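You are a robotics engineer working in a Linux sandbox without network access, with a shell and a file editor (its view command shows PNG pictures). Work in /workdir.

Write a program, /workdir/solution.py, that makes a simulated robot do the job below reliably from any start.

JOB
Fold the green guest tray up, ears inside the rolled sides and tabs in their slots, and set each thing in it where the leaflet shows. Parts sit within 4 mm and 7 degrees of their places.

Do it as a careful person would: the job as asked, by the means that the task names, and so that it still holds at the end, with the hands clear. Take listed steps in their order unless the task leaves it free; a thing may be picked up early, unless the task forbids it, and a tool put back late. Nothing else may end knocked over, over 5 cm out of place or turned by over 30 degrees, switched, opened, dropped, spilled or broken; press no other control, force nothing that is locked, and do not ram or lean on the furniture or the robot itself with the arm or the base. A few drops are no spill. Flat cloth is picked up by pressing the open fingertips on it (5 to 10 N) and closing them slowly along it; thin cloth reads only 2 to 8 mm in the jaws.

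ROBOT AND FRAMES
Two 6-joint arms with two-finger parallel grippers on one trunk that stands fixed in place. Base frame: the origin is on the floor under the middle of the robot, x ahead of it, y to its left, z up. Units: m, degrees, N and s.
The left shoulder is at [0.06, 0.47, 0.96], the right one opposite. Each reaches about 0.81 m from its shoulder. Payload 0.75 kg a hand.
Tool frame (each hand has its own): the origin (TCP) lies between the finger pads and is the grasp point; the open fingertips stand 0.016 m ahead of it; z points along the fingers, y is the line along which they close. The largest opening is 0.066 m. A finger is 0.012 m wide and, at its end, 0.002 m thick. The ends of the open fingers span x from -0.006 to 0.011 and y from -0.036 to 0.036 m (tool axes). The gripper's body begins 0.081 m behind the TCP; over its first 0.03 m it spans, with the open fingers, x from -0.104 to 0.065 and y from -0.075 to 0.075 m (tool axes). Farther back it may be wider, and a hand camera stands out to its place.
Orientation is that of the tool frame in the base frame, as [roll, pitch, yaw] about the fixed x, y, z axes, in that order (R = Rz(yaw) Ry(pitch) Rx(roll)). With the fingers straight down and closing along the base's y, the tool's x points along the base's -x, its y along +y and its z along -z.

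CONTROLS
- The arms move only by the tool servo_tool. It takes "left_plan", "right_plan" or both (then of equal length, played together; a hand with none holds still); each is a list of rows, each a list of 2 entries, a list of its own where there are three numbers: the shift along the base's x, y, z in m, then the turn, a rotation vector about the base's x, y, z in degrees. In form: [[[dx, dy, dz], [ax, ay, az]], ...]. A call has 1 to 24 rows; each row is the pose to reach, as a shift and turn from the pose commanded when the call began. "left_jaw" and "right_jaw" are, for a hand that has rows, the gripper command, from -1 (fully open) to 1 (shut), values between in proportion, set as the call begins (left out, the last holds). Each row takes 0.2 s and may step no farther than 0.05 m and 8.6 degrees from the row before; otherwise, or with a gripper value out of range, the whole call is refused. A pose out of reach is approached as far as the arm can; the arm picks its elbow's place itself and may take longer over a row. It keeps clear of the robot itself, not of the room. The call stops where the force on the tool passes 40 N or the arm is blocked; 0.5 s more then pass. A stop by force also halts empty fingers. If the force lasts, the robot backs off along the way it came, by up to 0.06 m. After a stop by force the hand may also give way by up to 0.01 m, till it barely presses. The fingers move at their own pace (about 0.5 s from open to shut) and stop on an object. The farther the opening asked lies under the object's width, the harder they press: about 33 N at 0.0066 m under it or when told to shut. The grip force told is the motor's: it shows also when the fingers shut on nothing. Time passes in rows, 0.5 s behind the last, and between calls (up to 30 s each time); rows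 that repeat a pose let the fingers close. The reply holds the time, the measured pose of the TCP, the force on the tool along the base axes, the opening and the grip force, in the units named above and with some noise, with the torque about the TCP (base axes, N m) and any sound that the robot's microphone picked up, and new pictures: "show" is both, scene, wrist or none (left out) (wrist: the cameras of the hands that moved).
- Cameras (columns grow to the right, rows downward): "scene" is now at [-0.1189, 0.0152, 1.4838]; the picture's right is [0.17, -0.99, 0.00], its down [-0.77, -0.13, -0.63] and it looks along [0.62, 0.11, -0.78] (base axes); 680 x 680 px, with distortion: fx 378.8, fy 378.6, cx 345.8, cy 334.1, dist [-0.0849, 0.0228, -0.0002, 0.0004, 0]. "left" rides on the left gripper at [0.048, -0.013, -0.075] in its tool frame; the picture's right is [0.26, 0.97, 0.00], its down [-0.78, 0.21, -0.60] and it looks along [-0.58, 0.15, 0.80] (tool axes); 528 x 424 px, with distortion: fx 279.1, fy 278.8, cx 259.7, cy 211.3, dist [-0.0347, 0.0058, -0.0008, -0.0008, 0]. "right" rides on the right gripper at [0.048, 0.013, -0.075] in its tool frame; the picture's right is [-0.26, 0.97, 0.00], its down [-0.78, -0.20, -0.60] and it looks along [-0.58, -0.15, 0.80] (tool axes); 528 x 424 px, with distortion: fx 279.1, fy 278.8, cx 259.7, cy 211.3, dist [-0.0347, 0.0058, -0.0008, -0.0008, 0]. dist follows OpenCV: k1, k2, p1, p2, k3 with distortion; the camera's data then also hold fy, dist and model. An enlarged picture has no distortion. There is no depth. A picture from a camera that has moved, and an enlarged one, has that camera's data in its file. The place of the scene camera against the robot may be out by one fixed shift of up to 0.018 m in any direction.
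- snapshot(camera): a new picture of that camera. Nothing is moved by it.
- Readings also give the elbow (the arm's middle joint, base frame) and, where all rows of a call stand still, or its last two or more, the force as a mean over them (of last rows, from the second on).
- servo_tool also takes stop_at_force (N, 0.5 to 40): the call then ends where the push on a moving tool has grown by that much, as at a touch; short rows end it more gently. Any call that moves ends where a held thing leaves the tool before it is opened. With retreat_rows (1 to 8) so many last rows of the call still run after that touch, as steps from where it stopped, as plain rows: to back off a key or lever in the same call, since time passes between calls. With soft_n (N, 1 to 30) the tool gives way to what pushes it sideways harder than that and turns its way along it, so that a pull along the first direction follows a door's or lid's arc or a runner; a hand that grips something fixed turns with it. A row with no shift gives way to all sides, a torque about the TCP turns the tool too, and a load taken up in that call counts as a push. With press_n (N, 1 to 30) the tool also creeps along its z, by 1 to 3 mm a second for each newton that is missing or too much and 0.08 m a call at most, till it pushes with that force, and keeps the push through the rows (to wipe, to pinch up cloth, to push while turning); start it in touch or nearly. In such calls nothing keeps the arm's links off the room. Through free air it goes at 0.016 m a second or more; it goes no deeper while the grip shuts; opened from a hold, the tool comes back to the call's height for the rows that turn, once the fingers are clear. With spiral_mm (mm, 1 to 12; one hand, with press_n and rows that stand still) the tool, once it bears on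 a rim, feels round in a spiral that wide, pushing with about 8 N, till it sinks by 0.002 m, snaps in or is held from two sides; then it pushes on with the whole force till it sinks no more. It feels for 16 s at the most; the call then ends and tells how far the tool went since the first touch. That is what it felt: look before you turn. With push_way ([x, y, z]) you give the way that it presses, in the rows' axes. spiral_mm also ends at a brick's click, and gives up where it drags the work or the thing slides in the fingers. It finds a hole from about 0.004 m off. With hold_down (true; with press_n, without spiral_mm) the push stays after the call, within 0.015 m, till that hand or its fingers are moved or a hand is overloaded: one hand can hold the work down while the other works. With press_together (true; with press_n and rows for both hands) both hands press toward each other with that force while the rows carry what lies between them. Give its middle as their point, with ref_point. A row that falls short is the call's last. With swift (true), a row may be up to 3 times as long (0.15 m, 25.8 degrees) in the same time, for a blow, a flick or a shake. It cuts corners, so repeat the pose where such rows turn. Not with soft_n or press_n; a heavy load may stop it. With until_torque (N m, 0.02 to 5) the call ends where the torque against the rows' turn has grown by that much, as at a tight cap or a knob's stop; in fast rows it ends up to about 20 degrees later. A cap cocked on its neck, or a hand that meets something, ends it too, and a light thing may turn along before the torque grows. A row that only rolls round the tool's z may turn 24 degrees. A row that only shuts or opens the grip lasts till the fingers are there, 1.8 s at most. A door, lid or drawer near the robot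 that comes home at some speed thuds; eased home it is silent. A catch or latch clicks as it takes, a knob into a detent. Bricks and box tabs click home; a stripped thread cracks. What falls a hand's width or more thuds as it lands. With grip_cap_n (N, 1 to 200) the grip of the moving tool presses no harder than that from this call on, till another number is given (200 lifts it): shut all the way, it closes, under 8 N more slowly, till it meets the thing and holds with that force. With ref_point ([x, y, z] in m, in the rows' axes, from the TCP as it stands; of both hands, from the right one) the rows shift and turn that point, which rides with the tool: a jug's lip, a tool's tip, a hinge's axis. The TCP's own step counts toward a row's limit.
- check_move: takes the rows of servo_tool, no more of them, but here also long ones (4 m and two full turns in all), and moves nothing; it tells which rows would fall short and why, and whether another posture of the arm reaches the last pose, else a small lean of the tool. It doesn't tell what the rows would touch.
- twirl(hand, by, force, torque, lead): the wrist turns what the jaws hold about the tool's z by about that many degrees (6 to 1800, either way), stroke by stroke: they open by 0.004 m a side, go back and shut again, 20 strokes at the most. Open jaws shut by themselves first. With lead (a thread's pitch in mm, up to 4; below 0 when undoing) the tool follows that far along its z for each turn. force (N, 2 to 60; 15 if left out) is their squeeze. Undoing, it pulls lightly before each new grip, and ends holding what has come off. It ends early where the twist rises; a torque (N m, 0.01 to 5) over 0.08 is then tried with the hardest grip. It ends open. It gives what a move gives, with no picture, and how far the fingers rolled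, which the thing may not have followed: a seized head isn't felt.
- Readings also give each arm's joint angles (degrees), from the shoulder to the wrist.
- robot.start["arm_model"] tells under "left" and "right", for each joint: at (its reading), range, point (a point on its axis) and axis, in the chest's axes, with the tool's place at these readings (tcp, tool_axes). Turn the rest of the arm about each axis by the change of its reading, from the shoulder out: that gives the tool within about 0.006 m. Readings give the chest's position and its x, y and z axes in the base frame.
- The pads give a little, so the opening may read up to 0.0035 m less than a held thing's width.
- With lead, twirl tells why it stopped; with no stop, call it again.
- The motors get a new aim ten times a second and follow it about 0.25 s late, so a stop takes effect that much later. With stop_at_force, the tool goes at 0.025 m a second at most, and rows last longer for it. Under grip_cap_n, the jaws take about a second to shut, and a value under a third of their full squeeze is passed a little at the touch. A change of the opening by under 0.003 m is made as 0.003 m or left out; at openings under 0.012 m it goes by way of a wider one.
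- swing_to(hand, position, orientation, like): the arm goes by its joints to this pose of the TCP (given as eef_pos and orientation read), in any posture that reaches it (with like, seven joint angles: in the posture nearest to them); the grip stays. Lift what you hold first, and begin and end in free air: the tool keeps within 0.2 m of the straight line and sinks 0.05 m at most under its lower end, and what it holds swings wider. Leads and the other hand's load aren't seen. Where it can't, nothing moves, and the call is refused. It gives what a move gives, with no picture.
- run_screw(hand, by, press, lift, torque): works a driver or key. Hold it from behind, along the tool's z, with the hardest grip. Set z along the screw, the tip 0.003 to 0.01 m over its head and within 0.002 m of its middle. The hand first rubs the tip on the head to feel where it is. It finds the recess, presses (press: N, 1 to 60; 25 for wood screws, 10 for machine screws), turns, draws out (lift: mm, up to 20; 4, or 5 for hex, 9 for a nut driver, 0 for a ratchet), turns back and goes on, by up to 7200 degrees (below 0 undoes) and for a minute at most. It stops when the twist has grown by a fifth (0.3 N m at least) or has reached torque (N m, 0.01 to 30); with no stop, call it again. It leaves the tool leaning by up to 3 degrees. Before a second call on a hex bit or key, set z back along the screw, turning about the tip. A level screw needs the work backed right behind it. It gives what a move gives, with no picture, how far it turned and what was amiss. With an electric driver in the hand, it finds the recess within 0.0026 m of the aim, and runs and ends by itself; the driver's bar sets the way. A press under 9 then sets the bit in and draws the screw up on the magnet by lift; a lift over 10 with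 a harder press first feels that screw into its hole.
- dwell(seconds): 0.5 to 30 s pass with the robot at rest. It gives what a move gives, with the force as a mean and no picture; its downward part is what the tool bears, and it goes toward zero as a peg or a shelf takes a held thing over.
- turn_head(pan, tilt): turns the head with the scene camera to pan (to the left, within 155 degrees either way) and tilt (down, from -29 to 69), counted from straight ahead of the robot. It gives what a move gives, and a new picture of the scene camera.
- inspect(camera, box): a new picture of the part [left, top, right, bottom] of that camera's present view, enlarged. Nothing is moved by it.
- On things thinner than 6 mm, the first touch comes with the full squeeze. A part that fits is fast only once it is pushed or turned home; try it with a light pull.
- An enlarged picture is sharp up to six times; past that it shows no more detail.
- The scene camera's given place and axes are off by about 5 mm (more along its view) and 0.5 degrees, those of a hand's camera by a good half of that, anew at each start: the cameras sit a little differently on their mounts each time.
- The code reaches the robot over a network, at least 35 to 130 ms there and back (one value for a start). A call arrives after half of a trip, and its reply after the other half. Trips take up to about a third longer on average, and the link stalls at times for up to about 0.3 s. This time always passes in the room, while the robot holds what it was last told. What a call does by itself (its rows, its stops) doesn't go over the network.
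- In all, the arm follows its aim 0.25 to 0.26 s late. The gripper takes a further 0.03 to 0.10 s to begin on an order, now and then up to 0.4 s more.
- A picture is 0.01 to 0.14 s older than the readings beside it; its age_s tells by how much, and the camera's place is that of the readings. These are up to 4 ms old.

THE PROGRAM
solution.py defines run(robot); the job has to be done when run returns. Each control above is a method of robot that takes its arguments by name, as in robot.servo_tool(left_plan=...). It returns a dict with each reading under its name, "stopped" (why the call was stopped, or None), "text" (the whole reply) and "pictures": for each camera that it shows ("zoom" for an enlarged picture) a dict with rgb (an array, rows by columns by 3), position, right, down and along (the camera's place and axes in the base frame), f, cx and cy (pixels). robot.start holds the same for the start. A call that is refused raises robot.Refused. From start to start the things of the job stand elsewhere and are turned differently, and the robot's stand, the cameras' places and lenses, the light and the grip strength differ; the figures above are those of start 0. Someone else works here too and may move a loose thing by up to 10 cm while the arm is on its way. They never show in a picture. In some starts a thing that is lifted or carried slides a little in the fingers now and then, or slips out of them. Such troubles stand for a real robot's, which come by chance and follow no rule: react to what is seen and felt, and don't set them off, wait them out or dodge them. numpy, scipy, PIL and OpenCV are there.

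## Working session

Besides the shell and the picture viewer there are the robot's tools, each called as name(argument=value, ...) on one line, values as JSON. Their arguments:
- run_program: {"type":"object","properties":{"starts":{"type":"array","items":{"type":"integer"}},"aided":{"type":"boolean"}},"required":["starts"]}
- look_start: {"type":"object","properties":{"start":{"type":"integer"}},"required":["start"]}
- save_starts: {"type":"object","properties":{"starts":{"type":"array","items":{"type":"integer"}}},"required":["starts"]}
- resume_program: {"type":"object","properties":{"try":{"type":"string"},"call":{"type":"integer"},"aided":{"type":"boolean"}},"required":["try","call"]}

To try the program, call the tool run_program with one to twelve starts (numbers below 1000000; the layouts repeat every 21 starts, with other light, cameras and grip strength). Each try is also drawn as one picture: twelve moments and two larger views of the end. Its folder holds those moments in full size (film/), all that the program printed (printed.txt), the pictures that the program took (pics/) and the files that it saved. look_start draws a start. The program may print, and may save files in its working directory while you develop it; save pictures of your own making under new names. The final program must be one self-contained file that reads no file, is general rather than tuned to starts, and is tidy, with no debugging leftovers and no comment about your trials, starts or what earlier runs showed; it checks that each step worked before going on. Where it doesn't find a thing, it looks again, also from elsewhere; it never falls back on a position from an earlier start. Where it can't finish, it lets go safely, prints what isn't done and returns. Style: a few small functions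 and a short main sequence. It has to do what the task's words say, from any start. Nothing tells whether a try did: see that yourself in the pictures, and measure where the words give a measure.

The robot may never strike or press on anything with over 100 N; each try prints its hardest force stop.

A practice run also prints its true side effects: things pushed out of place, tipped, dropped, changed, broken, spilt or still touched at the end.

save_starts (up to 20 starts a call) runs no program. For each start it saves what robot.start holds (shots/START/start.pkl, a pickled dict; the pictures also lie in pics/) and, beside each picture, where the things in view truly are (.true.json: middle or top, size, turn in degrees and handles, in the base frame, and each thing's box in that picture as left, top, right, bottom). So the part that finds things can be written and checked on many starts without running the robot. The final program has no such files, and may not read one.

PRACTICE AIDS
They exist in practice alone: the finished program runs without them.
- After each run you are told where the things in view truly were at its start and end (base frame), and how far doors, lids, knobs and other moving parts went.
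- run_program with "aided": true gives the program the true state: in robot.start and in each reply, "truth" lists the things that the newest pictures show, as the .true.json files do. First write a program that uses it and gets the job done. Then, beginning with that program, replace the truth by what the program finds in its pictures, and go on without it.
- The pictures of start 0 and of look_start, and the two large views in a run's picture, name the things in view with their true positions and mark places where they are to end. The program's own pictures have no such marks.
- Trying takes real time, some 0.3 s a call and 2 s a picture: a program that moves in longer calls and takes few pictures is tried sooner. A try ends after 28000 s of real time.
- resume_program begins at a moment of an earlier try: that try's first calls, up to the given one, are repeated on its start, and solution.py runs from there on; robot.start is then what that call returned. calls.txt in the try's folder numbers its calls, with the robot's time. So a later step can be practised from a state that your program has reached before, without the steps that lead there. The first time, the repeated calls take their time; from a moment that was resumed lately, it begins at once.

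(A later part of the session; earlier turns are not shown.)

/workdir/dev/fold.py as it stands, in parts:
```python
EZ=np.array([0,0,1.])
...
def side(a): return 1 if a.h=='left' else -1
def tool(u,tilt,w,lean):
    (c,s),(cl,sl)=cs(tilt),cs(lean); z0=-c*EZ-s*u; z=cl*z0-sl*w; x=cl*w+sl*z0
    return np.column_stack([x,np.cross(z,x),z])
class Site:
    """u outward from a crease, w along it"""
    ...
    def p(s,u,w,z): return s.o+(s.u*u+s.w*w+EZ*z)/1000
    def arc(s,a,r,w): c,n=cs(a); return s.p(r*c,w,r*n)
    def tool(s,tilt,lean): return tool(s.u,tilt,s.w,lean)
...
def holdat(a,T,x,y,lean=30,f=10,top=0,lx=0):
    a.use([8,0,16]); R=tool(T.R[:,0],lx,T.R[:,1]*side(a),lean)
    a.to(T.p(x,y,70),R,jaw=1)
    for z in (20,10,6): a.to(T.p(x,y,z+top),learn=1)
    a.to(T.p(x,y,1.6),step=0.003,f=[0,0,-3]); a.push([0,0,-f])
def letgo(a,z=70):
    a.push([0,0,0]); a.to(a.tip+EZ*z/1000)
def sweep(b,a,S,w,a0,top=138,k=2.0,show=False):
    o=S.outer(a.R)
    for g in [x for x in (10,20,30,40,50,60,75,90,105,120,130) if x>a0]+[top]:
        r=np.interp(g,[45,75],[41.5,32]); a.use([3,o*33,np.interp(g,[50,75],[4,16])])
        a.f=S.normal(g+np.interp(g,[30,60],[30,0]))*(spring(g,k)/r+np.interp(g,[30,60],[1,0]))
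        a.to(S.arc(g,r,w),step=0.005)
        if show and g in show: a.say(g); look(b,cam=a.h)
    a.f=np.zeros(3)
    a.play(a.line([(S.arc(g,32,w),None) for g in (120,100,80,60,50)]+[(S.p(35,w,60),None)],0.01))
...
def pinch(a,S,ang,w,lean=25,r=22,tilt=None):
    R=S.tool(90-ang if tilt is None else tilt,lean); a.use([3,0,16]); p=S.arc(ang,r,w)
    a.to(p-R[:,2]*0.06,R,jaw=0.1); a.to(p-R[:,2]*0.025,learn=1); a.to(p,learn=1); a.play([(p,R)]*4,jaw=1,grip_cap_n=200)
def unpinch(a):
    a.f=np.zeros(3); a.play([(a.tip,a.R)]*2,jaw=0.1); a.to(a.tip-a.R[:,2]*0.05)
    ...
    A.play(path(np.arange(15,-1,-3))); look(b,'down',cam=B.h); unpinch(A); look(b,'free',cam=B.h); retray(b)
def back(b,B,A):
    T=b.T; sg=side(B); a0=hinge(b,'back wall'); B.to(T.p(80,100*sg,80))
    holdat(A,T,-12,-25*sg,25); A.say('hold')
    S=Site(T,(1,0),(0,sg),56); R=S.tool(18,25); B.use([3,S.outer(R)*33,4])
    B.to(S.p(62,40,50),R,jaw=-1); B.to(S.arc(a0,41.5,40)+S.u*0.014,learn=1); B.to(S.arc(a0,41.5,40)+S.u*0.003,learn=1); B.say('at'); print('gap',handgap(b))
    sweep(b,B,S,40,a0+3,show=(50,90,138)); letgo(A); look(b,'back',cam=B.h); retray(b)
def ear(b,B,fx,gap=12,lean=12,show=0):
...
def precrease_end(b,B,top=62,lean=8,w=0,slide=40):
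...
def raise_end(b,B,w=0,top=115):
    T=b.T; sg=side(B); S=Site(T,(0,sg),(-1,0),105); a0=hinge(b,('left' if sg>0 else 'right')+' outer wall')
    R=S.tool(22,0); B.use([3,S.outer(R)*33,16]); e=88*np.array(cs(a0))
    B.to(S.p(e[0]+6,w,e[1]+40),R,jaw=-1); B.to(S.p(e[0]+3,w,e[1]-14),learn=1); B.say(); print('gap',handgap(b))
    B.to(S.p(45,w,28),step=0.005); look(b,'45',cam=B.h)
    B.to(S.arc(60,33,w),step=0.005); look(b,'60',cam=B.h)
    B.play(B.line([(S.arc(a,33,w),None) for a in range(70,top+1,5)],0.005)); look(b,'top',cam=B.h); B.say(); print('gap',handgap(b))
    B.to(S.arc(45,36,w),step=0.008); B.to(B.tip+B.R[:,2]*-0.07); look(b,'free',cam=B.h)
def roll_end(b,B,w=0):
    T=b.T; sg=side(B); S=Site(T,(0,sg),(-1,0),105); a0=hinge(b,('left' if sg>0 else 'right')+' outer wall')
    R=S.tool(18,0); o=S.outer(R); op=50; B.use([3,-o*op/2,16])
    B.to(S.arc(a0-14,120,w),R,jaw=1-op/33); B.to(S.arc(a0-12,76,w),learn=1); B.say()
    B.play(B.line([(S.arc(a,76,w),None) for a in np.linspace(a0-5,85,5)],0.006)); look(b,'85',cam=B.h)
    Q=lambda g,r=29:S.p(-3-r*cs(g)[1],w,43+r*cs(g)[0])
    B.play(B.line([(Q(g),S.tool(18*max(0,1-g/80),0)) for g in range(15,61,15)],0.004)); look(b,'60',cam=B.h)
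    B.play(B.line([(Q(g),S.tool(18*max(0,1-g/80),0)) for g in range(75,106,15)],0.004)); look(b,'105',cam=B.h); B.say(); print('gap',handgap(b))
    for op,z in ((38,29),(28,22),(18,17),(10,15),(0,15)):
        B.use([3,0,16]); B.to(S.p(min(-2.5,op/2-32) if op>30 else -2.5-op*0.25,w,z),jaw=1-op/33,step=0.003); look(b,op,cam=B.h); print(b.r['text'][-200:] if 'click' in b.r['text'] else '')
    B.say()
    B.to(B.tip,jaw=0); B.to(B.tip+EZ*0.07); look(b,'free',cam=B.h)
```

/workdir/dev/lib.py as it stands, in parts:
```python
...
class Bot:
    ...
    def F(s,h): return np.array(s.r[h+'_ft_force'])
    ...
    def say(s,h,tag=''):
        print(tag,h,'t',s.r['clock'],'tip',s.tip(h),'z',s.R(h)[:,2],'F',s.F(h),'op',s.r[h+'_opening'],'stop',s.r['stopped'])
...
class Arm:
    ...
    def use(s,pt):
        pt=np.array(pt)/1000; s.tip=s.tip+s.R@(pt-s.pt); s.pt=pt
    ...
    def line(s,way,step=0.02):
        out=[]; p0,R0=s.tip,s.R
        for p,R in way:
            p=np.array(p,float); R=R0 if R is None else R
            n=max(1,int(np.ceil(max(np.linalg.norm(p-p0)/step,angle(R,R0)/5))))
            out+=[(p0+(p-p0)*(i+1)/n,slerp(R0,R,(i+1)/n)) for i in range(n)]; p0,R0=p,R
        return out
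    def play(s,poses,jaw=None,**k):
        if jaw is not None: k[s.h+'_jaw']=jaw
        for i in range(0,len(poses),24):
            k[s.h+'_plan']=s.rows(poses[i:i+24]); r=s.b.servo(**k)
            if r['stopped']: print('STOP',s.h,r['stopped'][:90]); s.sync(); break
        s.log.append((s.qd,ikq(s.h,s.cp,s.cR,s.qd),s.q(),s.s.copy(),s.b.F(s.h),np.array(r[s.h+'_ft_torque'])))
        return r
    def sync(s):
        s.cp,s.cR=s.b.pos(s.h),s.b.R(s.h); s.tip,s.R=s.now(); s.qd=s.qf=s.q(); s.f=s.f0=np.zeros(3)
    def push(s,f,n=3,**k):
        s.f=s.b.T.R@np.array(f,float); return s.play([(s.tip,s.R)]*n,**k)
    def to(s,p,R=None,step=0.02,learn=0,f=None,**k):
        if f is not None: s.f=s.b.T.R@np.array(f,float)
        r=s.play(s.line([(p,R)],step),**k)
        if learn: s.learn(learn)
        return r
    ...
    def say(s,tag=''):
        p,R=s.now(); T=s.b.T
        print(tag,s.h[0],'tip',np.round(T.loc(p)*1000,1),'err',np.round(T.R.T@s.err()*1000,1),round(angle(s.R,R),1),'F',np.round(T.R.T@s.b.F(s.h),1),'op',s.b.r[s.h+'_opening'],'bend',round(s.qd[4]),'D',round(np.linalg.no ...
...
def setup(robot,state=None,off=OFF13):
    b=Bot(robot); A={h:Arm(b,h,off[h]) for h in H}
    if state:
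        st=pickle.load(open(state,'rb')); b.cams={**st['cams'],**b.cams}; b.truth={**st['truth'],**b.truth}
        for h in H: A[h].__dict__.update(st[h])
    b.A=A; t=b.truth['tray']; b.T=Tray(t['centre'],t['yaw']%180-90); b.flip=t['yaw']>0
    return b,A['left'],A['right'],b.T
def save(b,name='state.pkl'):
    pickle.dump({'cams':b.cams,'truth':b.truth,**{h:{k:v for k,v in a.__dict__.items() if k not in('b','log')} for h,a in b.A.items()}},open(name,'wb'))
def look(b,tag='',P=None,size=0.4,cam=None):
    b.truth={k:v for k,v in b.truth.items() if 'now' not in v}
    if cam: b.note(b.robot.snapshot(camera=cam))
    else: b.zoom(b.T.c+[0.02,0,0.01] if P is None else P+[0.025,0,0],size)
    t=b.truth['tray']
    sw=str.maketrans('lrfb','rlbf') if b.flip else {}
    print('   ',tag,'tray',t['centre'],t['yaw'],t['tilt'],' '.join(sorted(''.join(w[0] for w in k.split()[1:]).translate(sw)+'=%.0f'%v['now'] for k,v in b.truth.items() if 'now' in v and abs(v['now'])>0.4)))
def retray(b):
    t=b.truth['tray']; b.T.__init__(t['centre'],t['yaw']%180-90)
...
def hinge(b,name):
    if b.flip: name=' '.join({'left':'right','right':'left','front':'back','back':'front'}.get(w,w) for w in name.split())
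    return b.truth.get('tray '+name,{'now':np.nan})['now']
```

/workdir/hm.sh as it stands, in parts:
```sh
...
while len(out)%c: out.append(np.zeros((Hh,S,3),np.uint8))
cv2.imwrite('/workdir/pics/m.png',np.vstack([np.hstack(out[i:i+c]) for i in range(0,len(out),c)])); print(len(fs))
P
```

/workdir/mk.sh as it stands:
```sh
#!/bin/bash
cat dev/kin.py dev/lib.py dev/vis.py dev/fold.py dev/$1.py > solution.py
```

resume_program(try="028_start13", call=145, aided=true)

```text
start 13: the program ran to its end; ended at 256 s after 55 calls; force stops 0; side effects: guest right inner is still touched; picture: runs/029_start13/film.png
truly, at the start (base frame, m): green guest tray middle [0.446, 0.026, 0.741], turned 92.0 degrees; mouthwash middle [0.43, -0.191, 0.776], turned -98.0 degrees; hand lotion middle [0.634, 0.318, 0.776], turned -48.0 degrees; guest soap middle [0.378, 0.306, 0.751], turned -73.0 degrees; cotton pad box middle [0.346, -0.195, 0.752], turned -174.0 degrees; lip balm tin middle [0.456, 0.304, 0.75], turned -111.0 degrees; green guest tray left back ear middle [0.374, -0.104, 0.741], turned to 0.0 degrees (shut 90.0, open 0.0); green guest tray right back ear middle [0.366, 0.151, 0.741], turned to 0.0 degrees (shut 90.0, open 0.0); green guest tray left outer wall middle [0.45, -0.101, 0.741], turned to 0.0 degrees (shut 90.0, open 0.0); green guest tray right inner wall middle [0.44, 0.199, 0.741], turned to -0.0 degrees (shut 90.0, open 0.0); green guest tray left wall top middle [0.451, -0.124, 0.741], turned to -0.0 degrees (shut 90.0, open 0.0); green guest tray right wall top middle [0.441, 0.176, 0.741], turned to -0.0 degrees (shut 90.0, open 0.0); green guest tray back wall middle [0.369, 0.023, 0.741], turned to -0.0 degrees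 (shut 90.0, open 0.0); green guest tray left inner wall middle [0.451, -0.147, 0.741], turned to -0.0 degrees (shut 90.0, open 0.0); green guest tray right outer wall middle [0.442, 0.153, 0.741], turned to 0.0 degrees (shut 90.0, open 0.0); green guest tray right front ear middle [0.517, 0.156, 0.741], turned to 0.0 degrees (shut 90.0, open 0.0)
truly, at the end (base frame, m): green guest tray middle [0.375, 0.031, 0.741], turned 95.0 degrees; mouthwash middle [0.43, -0.191, 0.776], turned -98.0 degrees; hand lotion middle [0.634, 0.318, 0.776], turned -48.0 degrees; guest soap middle [0.378, 0.306, 0.751], turned -73.0 degrees; cotton pad box middle [0.346, -0.195, 0.752], turned -174.0 degrees; lip balm tin middle [0.456, 0.304, 0.75], turned -111.0 degrees; green guest tray right inner wall middle [0.367, 0.125, 0.807], turned to 1.9 degrees (shut 90.0, open 0.0); green guest tray right wall top middle [0.367, 0.133, 0.785], turned to 16.0 degrees (shut 90.0, open 0.0); green guest tray right outer wall middle [0.366, 0.135, 0.762], turned to 93.0 degrees (shut 90.0, open 0.0); green guest tray right front ear middle [0.412, 0.135, 0.77], turned to 97.5 degrees (shut 90.0, open 0.0); green guest tray right back ear middle [0.322, 0.127, 0.77], turned to 97.5 degrees (shut 90.0, open 0.0); green guest tray left back ear middle [0.339, -0.077, 0.77], turned to 88.4 degrees (shut 90.0, open 0.0); green guest tray back wall middle [0.309, 0.025, 0.759], turned to 59.9 degrees (shut 90.0, open 0.0); green guest tray front wall middle [0.442, 0.037, 0.759], turned to 59.9 degrees (shut 90.0, open 0.0); green guest tray left outer wall middle [0.386, -0.096, 0.741], turned to 0.7 degrees (shut 90.0, open 0.0); green guest tray left wall top middle [0.388, -0.119, 0.742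], turned to 0.1 degrees (shut 90.0, open 0.0)
truly, parts that move: green guest tray left back ear turns from 90 (shut) to 0 (open) degrees: 0 at the start, -5.7 to 164.7 on the way, 88.4 at the end; green guest tray right back ear turns from 90 (shut) to 0 (open) degrees: 0 at the start, -5.7 to 162.9 on the way, 97.5 at the end; green guest tray left outer wall turns from 90 (shut) to 0 (open) degrees: 0 at the start, 0 to 1.1 on the way, 0.7 at the end; green guest tray right inner wall turns from 90 (shut) to 0 (open) degrees: -0 at the start, -0 to 10.2 on the way, 1.9 at the end; green guest tray left wall top turns from 90 (shut) to 0 (open) degrees: -0 at the start, -0.1 to 0.1 on the way, 0.1 at the end; green guest tray right wall top turns from 90 (shut) to 0 (open) degrees: -0 at the start, -0.1 to 37.5 on the way, 16 at the end; green guest tray back wall turns from 90 (shut) to 0 (open) degrees: -0 at the start, -0 to 84.1 on the way, 59.9 at the end; green guest tray left inner wall turns from 90 (shut) to 0 (open) degrees: -0 at the start, -0.1 to -0 on the way, -0 at the end
    30 tray [0.371, 0.044, 0.789] 94.0 26 bw=77 fw=74 lbe=88 lfe=88 low=23 rbe=90 rfe=89
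 l tip [-63.3  17.5  70.1] err [-1.2  2.9 -1.5] 0.9 F [ 2.8 -7.  -3.5] op 0.001 bend -3 D 0.353
    top tray [0.368, 0.055, 0.827] 96.0 54 bw=77 fw=76 lbe=88 lfe=87 low=54 rbe=90 rfe=89
 l tip [-64.6  36.7 101.9] err [-2.6  2.3 -1.6] 1.1 F [ 0.1 -1.9  3.7] op 0.001 bend -54 D 0.282
    free tray [0.374, 0.038, 0.741] 95.0 0 bw=76 fw=74 lbe=88 lfe=87 low=24 lwt=1 rbe=90 rfe=89 row=1
 l tip [ -1.5 192.3  23.6] err [-1.5  4.1  0.6] 0.9 F [ 2.  -0.1  3.2] op 0.0659 bend 29 D 0.334
gap 98
    45 tray [0.374, 0.037, 0.741] 95.0 0 bw=76 fw=74 lbe=88 lfe=87 liw=3 low=42 lwt=4 rbe=90 rfe=89 row=1
    60 tray [0.374, 0.037, 0.741] 95.0 0 bw=76 fw=74 lbe=88 lfe=87 liw=1 low=60 lwt=1 rbe=90 rfe=89 row=1
    top tray [0.374, 0.037, 0.741] 95.0 0 bw=70 fw=70 lbe=143 lfe=143 liw=1 low=112 lwt=1 rbe=90 rfe=89 row=1
 l tip [ 2.  95.7 28.5] err [ 2.   4.6 -2.2] 1.0 F [-5.   8.5  4.3] op 0.0659 bend 33 D 0.397
gap 3
    free tray [0.374, 0.037, 0.741] 95.0 0 bw=68 fw=68 lbe=89 liw=1 low=55 lwt=1 rbe=90 rfe=89 row=1
time 234.0
 l tip [  1.1 160.9  51.8] err [ 1.1  0.2 -0.6] 0.3 F [-3.9  3.6  2.4] op 0.0499 bend 31 D 0.361
    85 tray [0.374, 0.037, 0.741] 95.0 0 bw=68 fw=68 lbe=89 lfe=88 liw=2 low=86 lwt=2 rbe=90 rfe=89 row=1
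    60 tray [0.374, 0.037, 0.741] 95.0 0 bw=68 fw=68 lbe=143 lfe=143 liw=6 low=114 lwt=8 rbe=90 rfe=89 row=1
    105 tray [0.374, 0.037, 0.741] 95.0 0 bw=66 fw=66 lbe=160 lfe=160 liw=10 low=126 lwt=32 rbe=90 rfe=89 row=1
 l tip [-1.  72.  39.5] err [-1.  -2.   3.2] 0.6 F [ 1.9 -3.1  6.5] op 0.0502 bend 52 D 0.473
gap 4
    38 tray [0.374, 0.037, 0.741] 95.0 0 bw=58 fw=58 lbe=162 lfe=162 liw=3 low=135 lwt=36 rbe=90 rfe=89 row=1

    28 tray [0.374, 0.037, 0.741] 95.0 0 bw=46 fw=46 lbe=158 lfe=158 liw=1 low=140 lwt=15 rbe=90 rfe=89 row=1

    18 tray [0.374, 0.037, 0.741] 95.0 0 bw=45 fw=45 lbe=156 lfe=156 liw=1 low=138 lwt=15 rbe=90 rfe=89 row=1

    10 tray [0.374, 0.037, 0.741] 95.0 0 bw=46 fw=46 lbe=150 lfe=150 liw=1 low=133 lwt=15 rbe=90 rfe=89 row=1

    0 tray [0.374, 0.037, 0.741] 95.0 0 bw=56 fw=55 lbe=127 lfe=126 liw=1 low=112 lwt=14 rbe=90 rfe=89 row=1

 l tip [ -2.2 103.9  12.6] err [-2.2  1.4 -3.2] 0.5 F [ 4.8 -6.5 -4.6] op 0.0 bend 49 D 0.449
    free tray [0.375, 0.035, 0.741] 95.0 0 bw=60 fw=60 lbe=102 lfe=102 liw=2 low=96 lwt=15 rbe=90 rfe=88 row=1
     tray [0.375, 0.031, 0.741] 95.0 0 bw=60 fw=60 lbe=98 lfe=98 liw=2 low=93 lwt=16 rbe=90 rfe=88 row=1
```

```bash
cd /workdir; cat > sel.py <<'P'
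import glob,cv2,sys,numpy as np
fs=sorted(f for f in glob.glob(f'/workdir/runs/{sys.argv[1]}*/pics/*.png') if '/000_' not in f)
print(len(fs)); sel=[fs[int(i)] for i in sys.argv[2].split(',')]; c=int(sys.argv[3]) if len(sys.argv)>3 else 4; S=int(sys.argv[4]) if len(sys.argv)>4 else 380
ims=[]
for f in sel:
    im=cv2.imread(f); h=int(S*0.8); k=min(S/im.shape[1],h/im.shape[0]); im=cv2.resize(im,None,fx=k,fy=k,interpolation=cv2.INTER_AREA); o=np.zeros((h,S,3),np.uint8); o[:im.shape[0],:im.shape[1]]=im[:h,:S]
    cv2.putText(o,f.split('/')[-1][:-4],(4,14),0,0.45,(0,255,255),1); ims.append(o)
while len(ims)%c: ims.append(ims[0]*0)
cv2.imwrite('/workdir/pics/m.png',np.vstack([np.hstack(ims[i:i+c]) for i in range(0,len(ims),c)]))
P
python3 sel.py 029 2,6,8,9,10,11,13,17; grep -n "" runs/029_start13/calls.txt | awk '$2>232 && $2<237'
```

```text
18
174:174 232.6 s servo_tool
175:175 234.0 s servo_tool
176:176 234.1 s snapshot
177:177 235.7 s servo_tool
178:178 236.9 s servo_tool
```

View /workdir/pics/m.png

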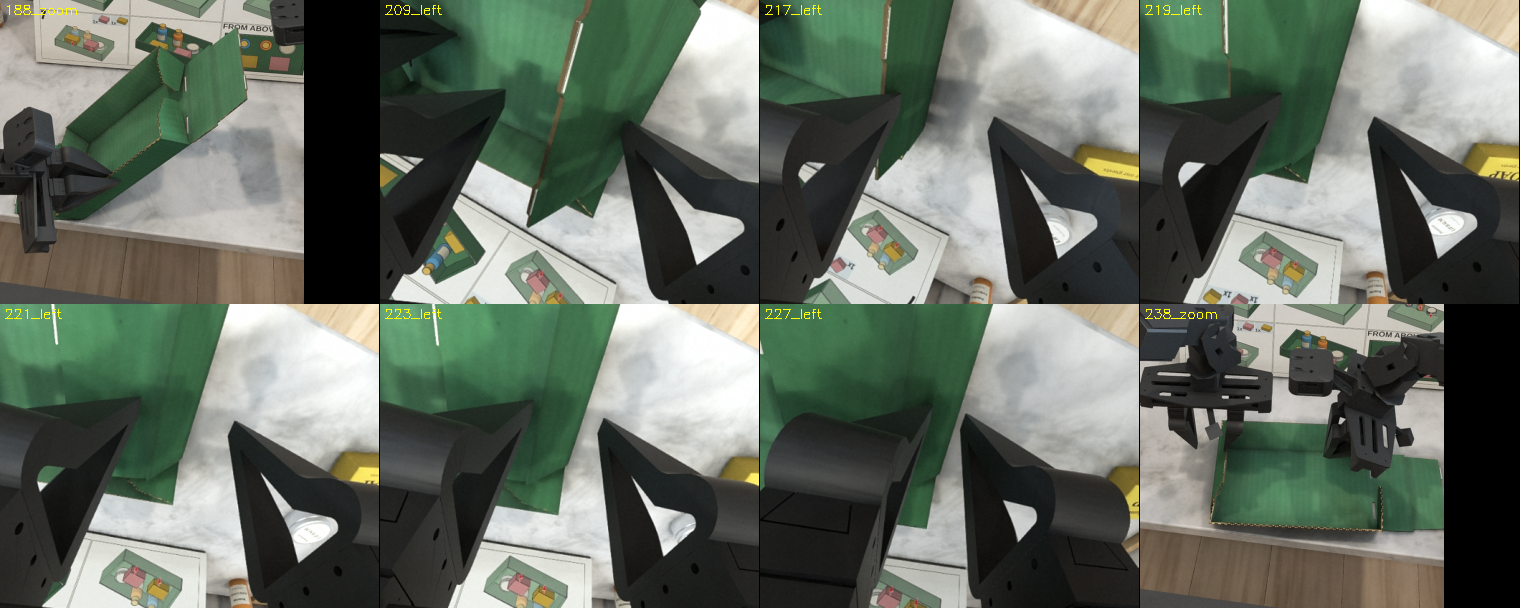

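```bash
cd /workdir; grep inspect runs/029_start13/calls.txt | tail -5; cat >> dev/fold.py <<'P'
def upright(b,A,w=55,ang=93,f=4):
    T=b.T; F=Site(T,(-1,0),(0,side(A)),56); a0=hinge(b,'front wall'); pinch(A,F,a0,w,lean=22)
    A.f=np.array([0,0,-f]); A.play([(F.arc(a,22,w),F.tool(90-a,22)) for a in np.linspace(a0,ang,6)]); A.say('upright')
P
cat > dev/e19.py <<'P'
def run(robot):
    b,L,R,T=setup(robot,'/workdir/runs/029_start13/s1.pkl')
    L.to(T.p(0,130,110))
    upright(b,R); look(b); retray(b)
    raise_end(b,L,top=92); save(b,'s2.pkl'); print('time',b.r['clock'])
    roll_end(b,L); unpinch(R); look(b)
    save(b)
P
./mk.sh e19
```

```text
145 184.7 s inspect
152 195.9 s inspect
154 199.9 s inspect
158 207.7 s inspect
200 256.4 s inspect
```

resume_program(try="029_start13", call=158, aided=true)

```text
start 13: the program ran to its end; ended at 257 s after 42 calls; force stops 0; side effects: none; picture: runs/030_start13/film.png
truly, at the start (base frame, m): green guest tray middle [0.446, 0.026, 0.741], turned 92.0 degrees; mouthwash middle [0.43, -0.191, 0.776], turned -98.0 degrees; hand lotion middle [0.634, 0.318, 0.776], turned -48.0 degrees; guest soap middle [0.378, 0.306, 0.751], turned -73.0 degrees; cotton pad box middle [0.346, -0.195, 0.752], turned -174.0 degrees; lip balm tin middle [0.456, 0.304, 0.75], turned -111.0 degrees; green guest tray left back ear middle [0.374, -0.104, 0.741], turned to 0.0 degrees (shut 90.0, open 0.0); green guest tray right back ear middle [0.366, 0.151, 0.741], turned to 0.0 degrees (shut 90.0, open 0.0); green guest tray left outer wall middle [0.45, -0.101, 0.741], turned to 0.0 degrees (shut 90.0, open 0.0); green guest tray right inner wall middle [0.44, 0.199, 0.741], turned to -0.0 degrees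 (shut 90.0, open 0.0); green guest tray left wall top middle [0.451, -0.124, 0.741], turned to -0.0 degrees (shut 90.0, open 0.0); green guest tray right wall top middle [0.441, 0.176, 0.741], turned to -0.0 degrees (shut 90.0, open 0.0); green guest tray back wall middle [0.369, 0.023, 0.741], turned to -0.0 degrees (shut 90.0, open 0.0); green guest tray left inner wall middle [0.451, -0.147, 0.741], turned to -0.0 degrees (shut 90.0, open 0.0); green guest tray right outer wall middle [0.442, 0.153, 0.741], turned to 0.0 degrees (shut 90.0, open 0.0); green guest tray right front ear middle [0.517, 0.156, 0.741], turned to 0.0 degrees (shut 90.0, open 0.0)
truly, at the end (base frame, m): green guest tray middle [0.381, 0.035, 0.741], turned 94.0 degrees; mouthwash middle [0.43, -0.191, 0.776], turned -98.0 degrees; hand lotion middle [0.634, 0.318, 0.776], turned -48.0 degrees; guest soap middle [0.378, 0.306, 0.751], turned -73.0 degrees; cotton pad box middle [0.346, -0.195, 0.752], turned -174.0 degrees; lip balm tin middle [0.456, 0.304, 0.75], turned -111.0 degrees; green guest tray right inner wall middle [0.374, 0.149, 0.79], turned to 67.5 degrees (shut 90.0, open 0.0); green guest tray right wall top middle [0.373, 0.166, 0.777], turned to 28.6 degrees (shut 90.0, open 0.0); green guest tray left back ear middle [0.351, -0.072, 0.765], turned to 88.6 degrees (shut 90.0, open 0.0); green guest tray right back ear middle [0.338, 0.136, 0.765], turned to 88.4 degrees (shut 90.0, open 0.0); green guest tray right front ear middle [0.412, 0.141, 0.766], turned to 87.9 degrees (shut 90.0, open 0.0); green guest tray right outer wall middle [0.374, 0.153, 0.758], turned to 51.9 degrees (shut 90.0, open 0.0); green guest tray back wall middle [0.321, 0.031, 0.762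], turned to 77.3 degrees (shut 90.0, open 0.0); green guest tray left front ear middle [0.425, -0.067, 0.766], turned to 89.6 degrees (shut 90.0, open 0.0); green guest tray left outer wall middle [0.389, -0.092, 0.741], turned to 0.8 degrees (shut 90.0, open 0.0); green guest tray left wall top middle [0.391, -0.115, 0.742], turned to 0.1 degrees (shut 90.0, open 0.0)
truly, parts that move: green guest tray left back ear turns from 90 (shut) to 0 (open) degrees: 0 at the start, 0 to 88.6 on the way, 88.6 at the end; green guest tray right back ear turns from 90 (shut) to 0 (open) degrees: 0 at the start, 0 to 90.1 on the way, 88.4 at the end; green guest tray left outer wall turns from 90 (shut) to 0 (open) degrees: 0 at the start, 0 to 1.1 on the way, 0.8 at the end; green guest tray right inner wall turns from 90 (shut) to 0 (open) degrees: -0 at the start, -0 to 124.9 on the way, 67.5 at the end; green guest tray left wall top turns from 90 (shut) to 0 (open) degrees: -0 at the start, -0 to 0.1 on the way, 0.1 at the end; green guest tray right wall top turns from 90 (shut) to 0 (open) degrees: -0 at the start, -0.1 to 59.6 on the way, 28.6 at the end; green guest tray back wall turns from 90 (shut) to 0 (open) degrees: -0 at the start, -0 to 91.9 on the way, 77.3 at the end; green guest tray left inner wall turns from 90 (shut) to 0 (open) degrees: -0 at the start, -0.1 to -0 on the way, -0 at the end
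upright r tip [-53.4 -55.7  22.8] err [ 1.5 -0.7  0. ] 1.0 F [-7.3 -5.9  9.4] op 0.001 bend 39 D 0.464
     tray [0.374, 0.038, 0.741] 95.0 0 fw=92 lbe=88 lfe=87 liw=1 low=23 lwt=1 rbe=90 rfe=89 row=1
 l tip [ -0.9 193.4  21.8] err [-0.9  4.4  0.4] 0.9 F [ 1.  -0.8  3.5] op 0.0659 bend 29 D 0.333
gap 103
    45 tray [0.374, 0.038, 0.741] 94.0 0 fw=92 lbe=88 lfe=88 liw=3 low=42 lwt=4 rbe=90 rfe=89 row=1
    60 tray [0.374, 0.038, 0.741] 94.0 0 fw=92 lbe=88 lfe=89 liw=1 low=61 lwt=1 rbe=90 rfe=89 row=1
    top tray [0.374, 0.038, 0.741] 94.0 0 bw=76 fw=92 lbe=90 lfe=90 liw=1 low=90 lwt=1 rbe=90 rfe=89 row=1
 l tip [  1.2 107.5  31.3] err [ 1.2  2.5 -2.5] 0.5 F [-4.9  7.2  2. ] op 0.0659 bend 32 D 0.387
gap 20
    free tray [0.374, 0.038, 0.741] 94.0 0 fw=92 lbe=89 lfe=90 liw=1 low=43 lwt=1 rbe=90 rfe=89 row=1
time 233.1
 l tip [  1.4 173.7  41.7] err [1.4 3.7 1.4] 0.6 F [-6.9 10.   8.3] op 0.049 bend 29 D 0.354
    85 tray [0.376, 0.037, 0.741] 94.0 0 fw=92 lbe=89 lfe=90 liw=4 low=89 lwt=4 rbe=90 rfe=89 row=1
    60 tray [0.376, 0.037, 0.741] 94.0 0 fw=92 lbe=98 lfe=90 liw=14 low=91 lwt=60 rbe=90 rfe=89 row=1
    105 tray [0.376, 0.037, 0.741] 94.0 0 fw=92 lbe=95 lfe=90 liw=72 low=91 lwt=41 rbe=90 rfe=89 row=1
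 l tip [-3.7 70.  33.1] err [-3.7 -4.  -3.2] 0.9 F [ 1.7 -1.5  5. ] op 0.0499 bend 52 D 0.473
gap 18
    38 tray [0.376, 0.037, 0.741] 94.0 0 bw=78 fw=92 lbe=94 lfe=90 liw=75 low=91 lwt=47 rbe=90 rfe=89 row=1

    28 tray [0.378, 0.036, 0.741] 93.0 0 bw=78 fw=92 lbe=92 lfe=90 liw=98 low=91 lwt=41 rbe=90 rfe=89 row=1

STOP left stopped in row 2 (left hand): the held thing left the tool; the commanded pose is now the 
    18 tray [0.378, 0.036, 0.741] 93.0 0 fw=92 lbe=90 lfe=90 liw=113 low=90 lwt=45 rbe=90 rfe=89 row=1

STOP left stopped in row 2 (left hand): the held thing left the tool; the commanded pose is now the 
    10 tray [0.381, 0.035, 0.741] 93.0 0 fw=92 lbe=90 lfe=90 liw=117 low=90 lwt=52 rbe=90 rfe=89 row=1

    0 tray [0.383, 0.033, 0.741] 93.0 0 fw=92 lbe=90 lfe=90 liw=125 low=91 lwt=54 rbe=90 rfe=89 row=1

 l tip [ 3.1 99.6 12.8] err [ 3.1 -2.9 -3. ] 0.3 F [ 4.3 -3.8 -2.1] op 0.0054 bend 50 D 0.451
    free tray [0.381, 0.035, 0.741] 94.0 0 fw=92 lbe=88 lfe=90 liw=68 low=52 lwt=29 rbe=90 rfe=89 row=1
     tray [0.381, 0.035, 0.741] 94.0 0 fw=77 lbe=88 lfe=88 liw=68 low=52 lwt=29 rbe=90 rfe=89 row=1
```

```bash
cd /workdir; grep -n snapshot runs/025_start13/calls.txt | tail -8; python3 - <<'P'
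s=open('dev/fold.py').read()
s=s.replace("(10,20,30,40,50,60,75,90,105,120,130) if x>a0]","(10,20,30,40,50,60,75,90,105,120,130,140,150) if a0<x<top]")
s=s.replace("def back(b,B,A):","def back(b,B,A,top=138):").replace("sweep(b,B,S,40,a0+3,show=(50,90,138))","sweep(b,B,S,40,a0+3,top=top,k=1.2,show=(90,140,150,top))")
open('dev/fold.py','w').write(s)
P
cat > dev/e20.py <<'P'
def run(robot):
    b,L,R,T=setup(robot,'/workdir/runs/025_start13/s2.pkl')
    back(b,L,R,top=162); save(b,'s1.pkl')
    L.to(L.tip+[0,0.05,0.04])
    holdat(R,T,0,-50,25,f=9)
    ear(b,L,-1); ear(b,L,1); letgo(R); retray(b)
    R.to(T.p(0,-120,90)); holdat(L,T,0,45,22,f=9)
    ear(b,R,-1); ear(b,R,1); letgo(L); look(b); retray(b)
    R.to(T.p(0,-200,150))
    precrease_end(b,L); L.to(T.p(0,130,110))
    upright(b,R); look(b); retray(b)
    raise_end(b,L,top=92); save(b,'s2.pkl'); print('time',b.r['clock'])
    roll_end(b,L); unpinch(R); look(b)
    save(b)
P
./mk.sh e20
```

```text
50:50 64.1 s snapshot
52:52 67.4 s snapshot
58:58 75.4 s snapshot
61:61 77.9 s snapshot
75:75 92.6 s snapshot
79:79 96.0 s snapshot
84:84 100.1 s snapshot
88:88 106.1 s snapshot
```

resume_program(try="025_start13", call=61, aided=true)

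```text
start 13: the program ran to its end; ended at 261 s after 137 calls; force stops 3, the hardest at 78 N; side effects: none; picture: runs/031_start13/film.png
truly, at the start (base frame, m): green guest tray middle [0.446, 0.026, 0.741], turned 92.0 degrees; mouthwash middle [0.43, -0.191, 0.776], turned -98.0 degrees; hand lotion middle [0.634, 0.318, 0.776], turned -48.0 degrees; guest soap middle [0.378, 0.306, 0.751], turned -73.0 degrees; cotton pad box middle [0.346, -0.195, 0.752], turned -174.0 degrees; lip balm tin middle [0.456, 0.304, 0.75], turned -111.0 degrees; green guest tray left back ear middle [0.374, -0.104, 0.741], turned to 0.0 degrees (shut 90.0, open 0.0); green guest tray right back ear middle [0.366, 0.151, 0.741], turned to 0.0 degrees (shut 90.0, open 0.0); green guest tray left outer wall middle [0.45, -0.101, 0.741], turned to 0.0 degrees (shut 90.0, open 0.0); green guest tray right inner wall middle [0.44, 0.199, 0.741], turned to -0.0 degrees (shut 90.0, open 0.0); green guest tray left wall top middle [0.451, -0.124, 0.741], turned to -0.0 degrees (shut 90.0, open 0.0); green guest tray right wall top middle [0.441, 0.176, 0.741], turned to -0.0 degrees (shut 90.0, open 0.0); green guest tray back wall middle [0.369, 0.023, 0.741], turned to -0.0 degrees (shut 90.0, open 0.0); green guest tray left inner wall middle [0.451, -0.147, 0.741], turned to -0.0 degrees (shut 90.0, open 0.0); green guest tray right outer wall middle [0.442, 0.153, 0.741], turned to 0.0 degrees (shut 90.0, open 0.0); green guest tray right front ear middle [0.517, 0.156, 0.741], turned to 0.0 degrees (shut 90.0, open 0.0)
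truly, at the end (base frame, m): green guest tray middle [0.38, 0.019, 0.741], turned 89.0 degrees; mouthwash middle [0.43, -0.194, 0.776], turned -94.0 degrees; hand lotion middle [0.634, 0.318, 0.776], turned -48.0 degrees; guest soap middle [0.378, 0.306, 0.751], turned -73.0 degrees; cotton pad box middle [0.344, -0.2, 0.752], turned -179.0 degrees; lip balm tin middle [0.456, 0.304, 0.75], turned -111.0 degrees; green guest tray left back ear middle [0.342, -0.085, 0.765], turned to 87.7 degrees (shut 90.0, open 0.0); green guest tray right back ear middle [0.344, 0.131, 0.765], turned to 70.8 degrees (shut 90.0, open 0.0); green guest tray back wall middle [0.32, 0.02, 0.762], turned to 77.3 degrees (shut 90.0, open 0.0); green guest tray right outer wall middle [0.383, 0.145, 0.742], turned to 2.8 degrees (shut 90.0, open 0.0); green guest tray right front ear middle [0.442, 0.144, 0.761], turned to 14.8 degrees (shut 90.0, open 0.0); green guest tray right wall top middle [0.383, 0.169, 0.743], turned to -0.3 degrees (shut 90.0, open 0.0); green guest tray left outer wall middle [0.378, -0.108, 0.741], turned to 0.6 degrees (shut 90.0, open 0.0); green guest tray right inner wall middle [0.384, 0.192, 0.744], turned to -0.2 degrees (shut 90.0, open 0.0); green guest tray left wall top middle [0.378, -0.132, 0.742], turned to 0.6 degrees (shut 90.0, open 0.0); green guest tray left inner wall middle [0.377, -0.155, 0.742], turned to 1.2 degrees (shut 90.0, open 0.0)
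truly, parts that move: green guest tray left back ear turns from 90 (shut) to 0 (open) degrees: 0 at the start, -5.8 to 168.2 on the way, 87.7 at the end; green guest tray right back ear turns from 90 (shut) to 0 (open) degrees: 0 at the start, -5.8 to 171 on the way, 70.8 at the end; green guest tray left outer wall turns from 90 (shut) to 0 (open) degrees: 0 at the start, -0.7 to 2.6 on the way, 0.6 at the end; green guest tray right inner wall turns from 90 (shut) to 0 (open) degrees: -0 at the start, -0.6 to 1.2 on the way, -0.2 at the end; green guest tray left wall top turns from 90 (shut) to 0 (open) degrees: -0 at the start, -0.1 to 1.9 on the way, 0.6 at the end; green guest tray right wall top turns from 90 (shut) to 0 (open) degrees: -0 at the start, -1.1 to 7.5 on the way, -0.3 at the end; green guest tray back wall turns from 90 (shut) to 0 (open) degrees: -0 at the start, -0 to 92.9 on the way, 77.3 at the end; green guest tray left inner wall turns from 90 (shut) to 0 (open) degrees: -0 at the start, -0.1 to 1.3 on the way, 1.2 at the end
 bend 56 D 0.282
    free tray [0.384, 0.016, 0.741] 88.0 0 bw=64 fw=65 lbe=15 lfe=90 low=5 lwt=1 rbe=8 rfe=88 riw=1 row=1 rwt=1
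upright r tip [-59.3 -54.5  22.5] err [-4.5  0.5 -0.3] 6.0 F [-7.6 -6.5 10. ] op 0.001 bend 34 D 0.446
     tray [0.375, 0.022, 0.741] 92.0 0 bw=64 fw=89 lbe=15 lfe=90 liw=1 low=5 lwt=1 rfe=88 riw=1 row=1 rwt=1
 l tip [ -5.  189.4   2.3] err [-5.  -6.3  8.5] 17.4 F [-12.   12.   25.3] op 0.0659 bend 28 D 0.351
gap 123
    45 tray [0.379, 0.019, 0.741] 90.0 0 bw=64 fw=92 lbe=15 lfe=90 liw=-1 low=3 lwt=-1 rfe=88 riw=1 row=1 rwt=1
    60 tray [0.379, 0.019, 0.741] 90.0 0 bw=64 fw=92 lbe=15 lfe=90 liw=-1 low=3 lwt=-1 rfe=88 riw=1 row=1 rwt=1
    top tray [0.379, 0.019, 0.741] 90.0 0 bw=64 fw=92 lbe=15 lfe=90 liw=-1 low=3 lwt=-1 rfe=88 riw=1 row=1 rwt=1
 l tip [-9.4 88.3 35.9] err [ -9.4 -16.7   2.1] 17.5 F [-6.6  6.3  1.8] op 0.0659 bend 35 D 0.405
gap 24
    free tray [0.379, 0.019, 0.741] 90.0 0 fw=92 lbe=15 lfe=60 low=1 rfe=88 riw=1 row=1 rwt=1
time 234.4
STOP left stopped in row 10 (left hand): the force on the tool passed its limit at 78 N (the reading
STOP left stopped in row 2 (left hand): the force on the tool passed its limit at 59 N (the readings
 l tip [-12.9 176.6  17.1] err [-0. -0. -0.] 0.0 F [ 2.7 -0.4  5.6] op 0.0461 bend 49 D 0.406
STOP left stopped in row 4 (left hand): the force on the tool passed its limit at 47 N (the readings
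    85 tray [0.38, 0.018, 0.741] 89.0 0 fw=92 lbe=15 lfe=60 low=1 rfe=88 riw=1 row=1 rwt=1
    60 tray [0.38, 0.018, 0.741] 89.0 0 bw=64 fw=92 lbe=15 lfe=60 low=1 rfe=88 row=1 rwt=1
    105 tray [0.38, 0.018, 0.741] 89.0 0 bw=64 fw=92 lbe=15 lfe=60 low=1 rfe=88 row=1 rwt=1
 l tip [-0.8 66.8 40.3] err [-0.8 -7.2  4. ] 2.6 F [ 0.9 -2.   2.5] op 0.0461 bend 54 D 0.488
gap 20
    38 tray [0.38, 0.018, 0.741] 89.0 0 bw=64 fw=92 lbe=15 lfe=60 low=1 rfe=88 row=1 rwt=1

    28 tray [0.38, 0.018, 0.741] 89.0 0 bw=64 fw=92 lbe=15 lfe=60 low=1 rfe=88 row=1 rwt=1

    18 tray [0.38, 0.018, 0.741] 89.0 0 bw=64 fw=92 lbe=15 lfe=60 low=1 rfe=88 row=1 rwt=1

    10 tray [0.38, 0.019, 0.741] 89.0 0 bw=64 fw=92 lbe=15 lfe=60 low=1 rfe=88 row=1 rwt=1

    0 tray [0.38, 0.019, 0.741] 89.0 0 bw=64 fw=92 lbe=15 lfe=60 low=1 rfe=88 row=1 rwt=1

 l tip [-1.  94.7 17.4] err [-1.  -7.8  1.6] 2.6 F [ 5.4 -7.4 -4.7] op 0.0 bend 51 D 0.465
    free tray [0.38, 0.019, 0.741] 89.0 0 fw=92 lbe=15 lfe=60 low=1 rfe=88 riw=1 row=1 rwt=1
     tray [0.38, 0.019, 0.741] 89.0 0 fw=77 lbe=15 lfe=71 low=3 rfe=88 riw=1 row=1 rwt=1
```

```bash
cd /workdir; head -26 runs/031_start13/printed.txt | cut -c1-170
```

```text
hold r tip [-12.4 -27.4  -0.5] err [-0.4 -2.4 -2.1] 2.4 F [-2.9  0.4 11.8] op 0.0 bend 36 D 0.493
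at l tip [100.7  42.   12.9] err [ 2.2  2.  -0.8] 0.5 F [10.8 -6.9 -4.1] op 0.0659 bend 62 D 0.557
gap 22
90 l tip [53.1 36.6 30.9] err [-2.9 -3.4 -1.9] 0.4 F [12.3 -8.1 -6.9] op 0.0659 bend 58 D 0.522
     tray [0.372, 0.031, 0.741] 93.0 0 bw=89 fw=76 lfe=-6 low=0 rfe=-6
140 l tip [29.2 37.6 23.2] err [-2.2 -2.4  1.9] 0.7 F [ 8.3 -4.1  1.5] op 0.0659 bend 54 D 0.503
     tray [0.372, 0.031, 0.741] 93.0 0 bw=140 fw=76 lbe=-3 lfe=-6 rbe=-3 rfe=-6
150 l tip [27.6 37.3 20.5] err [-0.7 -2.7  3.7] 0.7 F [ 6.2 -2.  10.7] op 0.0656 bend 53 D 0.501
     tray [0.372, 0.031, 0.741] 93.0 0 bw=146 fw=76 lbe=-16 lfe=-6 rbe=-16 rfe=-6
162 l tip [26.4 37.2 18.5] err [ 0.8 -2.8  7.8] 0.8 F [ 4.6 -1.6 14.3] op 0.065 bend 52 D 0.499
     tray [0.372, 0.031, 0.741] 93.0 0 bw=150 fw=76 lbe=-28 lfe=-6 rbe=-28 rfe=-6
    back tray [0.372, 0.032, 0.741] 93.0 0 bw=82 fw=76 lbe=-10 lfe=-6 rbe=-10 rfe=-6
 l tip [-50.2  80.2  21. ] err [5.3 0.7 1.5] 0.8 F [ 3.9 -5.2 -4.3] op 0.0122 bend 28 D 0.391
    free tray [0.384, 0.023, 0.741] 87.0 0 bw=81 fw=61 lbe=-10 lfe=90 lwt=1 rbe=-10 rfe=-6
 l tip [57.4 81.7 19.2] err [ 3.6  2.2 -0.1] 0.7 F [-5.2  5.5  1.8] op 0.0125 bend 53 D 0.491
    free tray [0.377, 0.025, 0.741] 91.0 0 bw=82 fw=61 lbe=15 lfe=90 lwt=1 rbe=-10 rfe=-6
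 r tip [-56.6 -79.9  19.7] err [ 3.8 -0.4  0.7] 0.5 F [ 4.1  5.8 -0.8] op 0.0102 bend 34 D 0.439
    free tray [0.377, 0.026, 0.741] 91.0 0 bw=82 fw=65 lbe=15 lfe=90 rbe=-10 rfe=88
 r tip [ 67.5 -92.9  20.3] err [ 13.8 -13.4   1. ] 1.5 F [-8.1 -9.9  3.4] op 0.0115 bend 62 D 0.543
    free tray [0.376, 0.027, 0.741] 90.0 0 bw=82 fw=65 lbe=14 lfe=90 rbe=8 rfe=88
     tray [0.377, 0.026, 0.741] 90.0 0 bw=82 fw=65 lbe=14 lfe=90 lwt=1 rbe=8 rfe=88
    30 tray [0.375, 0.039, 0.79] 90.0 24 bw=58 fw=66 lbe=24 lfe=90 low=15 lwt=6 rbe=8 rfe=88
 l tip [-68.6  17.4  70.2] err [-3.4  3.4 -0.4] 1.3 F [ 3.3 -6.  -2.8] op 0.001 bend 11 D 0.347
    top tray [0.377, 0.048, 0.806] 93.0 31 bw=57 fw=67 lbe=29 lfe=90 low=18 lwt=8 rbe=8 rfe=88
 l tip [-66.5  25.7  85. ] err [ -1.3  -7.6 -17.8] 21.4 F [ 0.1 -6.6 -2.1] op 0.0013 bend 56 D 0.282
    free tray [0.384, 0.016, 0.741] 88.0 0 bw=64 fw=65 lbe=15 lfe=90 low=5 lwt=1 rbe=8 rfe=88 riw=1 row=1 rwt=1
```

```bash
cd /workdir; awk '$2>232 && $2<234.5' runs/030_start13/calls.txt; python3 - <<'P'
s=open('dev/lib.py').read()
s=s.replace("""            if r['stopped']: print('STOP',s.h,r['stopped'][:90]); s.sync(); break
""","""            if r['stopped']:
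                print('STOP',s.h,r['stopped'][:90]); f=s.f; s.sync()
                if 'held thing' in r['stopped']: s.f=f; return s.play(s.line(poses[-1:],0.004))
                raise RuntimeError('force stop')
            if r.get('sound') or 'click' in r['text']: print('SOUND',r.get('sound'),[l for l in r['text'].split('\\n') if 'click' in l])
""")
open('dev/lib.py','w').write(s)
s=open('dev/fold.py').read()
i=s.index("    for op,z in ((38,29)"); j=s.index("def upright")
s=s[:i]+'''    for op,z in ((38,31),(28,27),(18,25),(12,23),(8,21)):
        B.use([3,0,16]); B.to(S.p(min(-2.5,op/2-31) if op>30 else -2.5-(op-6)*0.35,w,z),jaw=1-op/33,step=0.003); look(b,op,cam=B.h)
    for z in (16,11):
        B.to(S.p(-2.5,w,z),step=0.002); look(b,z,cam=B.h); B.say()
    B.to(S.p(-2.5,w,11),jaw=1); look(b,'shut',cam=B.h)
    B.to(S.p(-2.5,w,6),f=[0,0,-10],step=0.002); look(b,'down',cam=B.h); B.say()
    B.push([0,0,0]); B.to(B.tip,jaw=0); B.to(B.tip+EZ*0.08); look(b,'free',cam=B.h)
'''+s[j:]
open('dev/fold.py','w').write(s)
P
cat > dev/e21.py <<'P'
def run(robot):
    b,L,R,T=setup(robot,'/workdir/runs/030_start13/s2.pkl')
    roll_end(b,L); unpinch(R); look(b)
    save(b)
P
./mk.sh e21
```

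```text
175 233.1 s servo_tool
176 233.2 s snapshot
```

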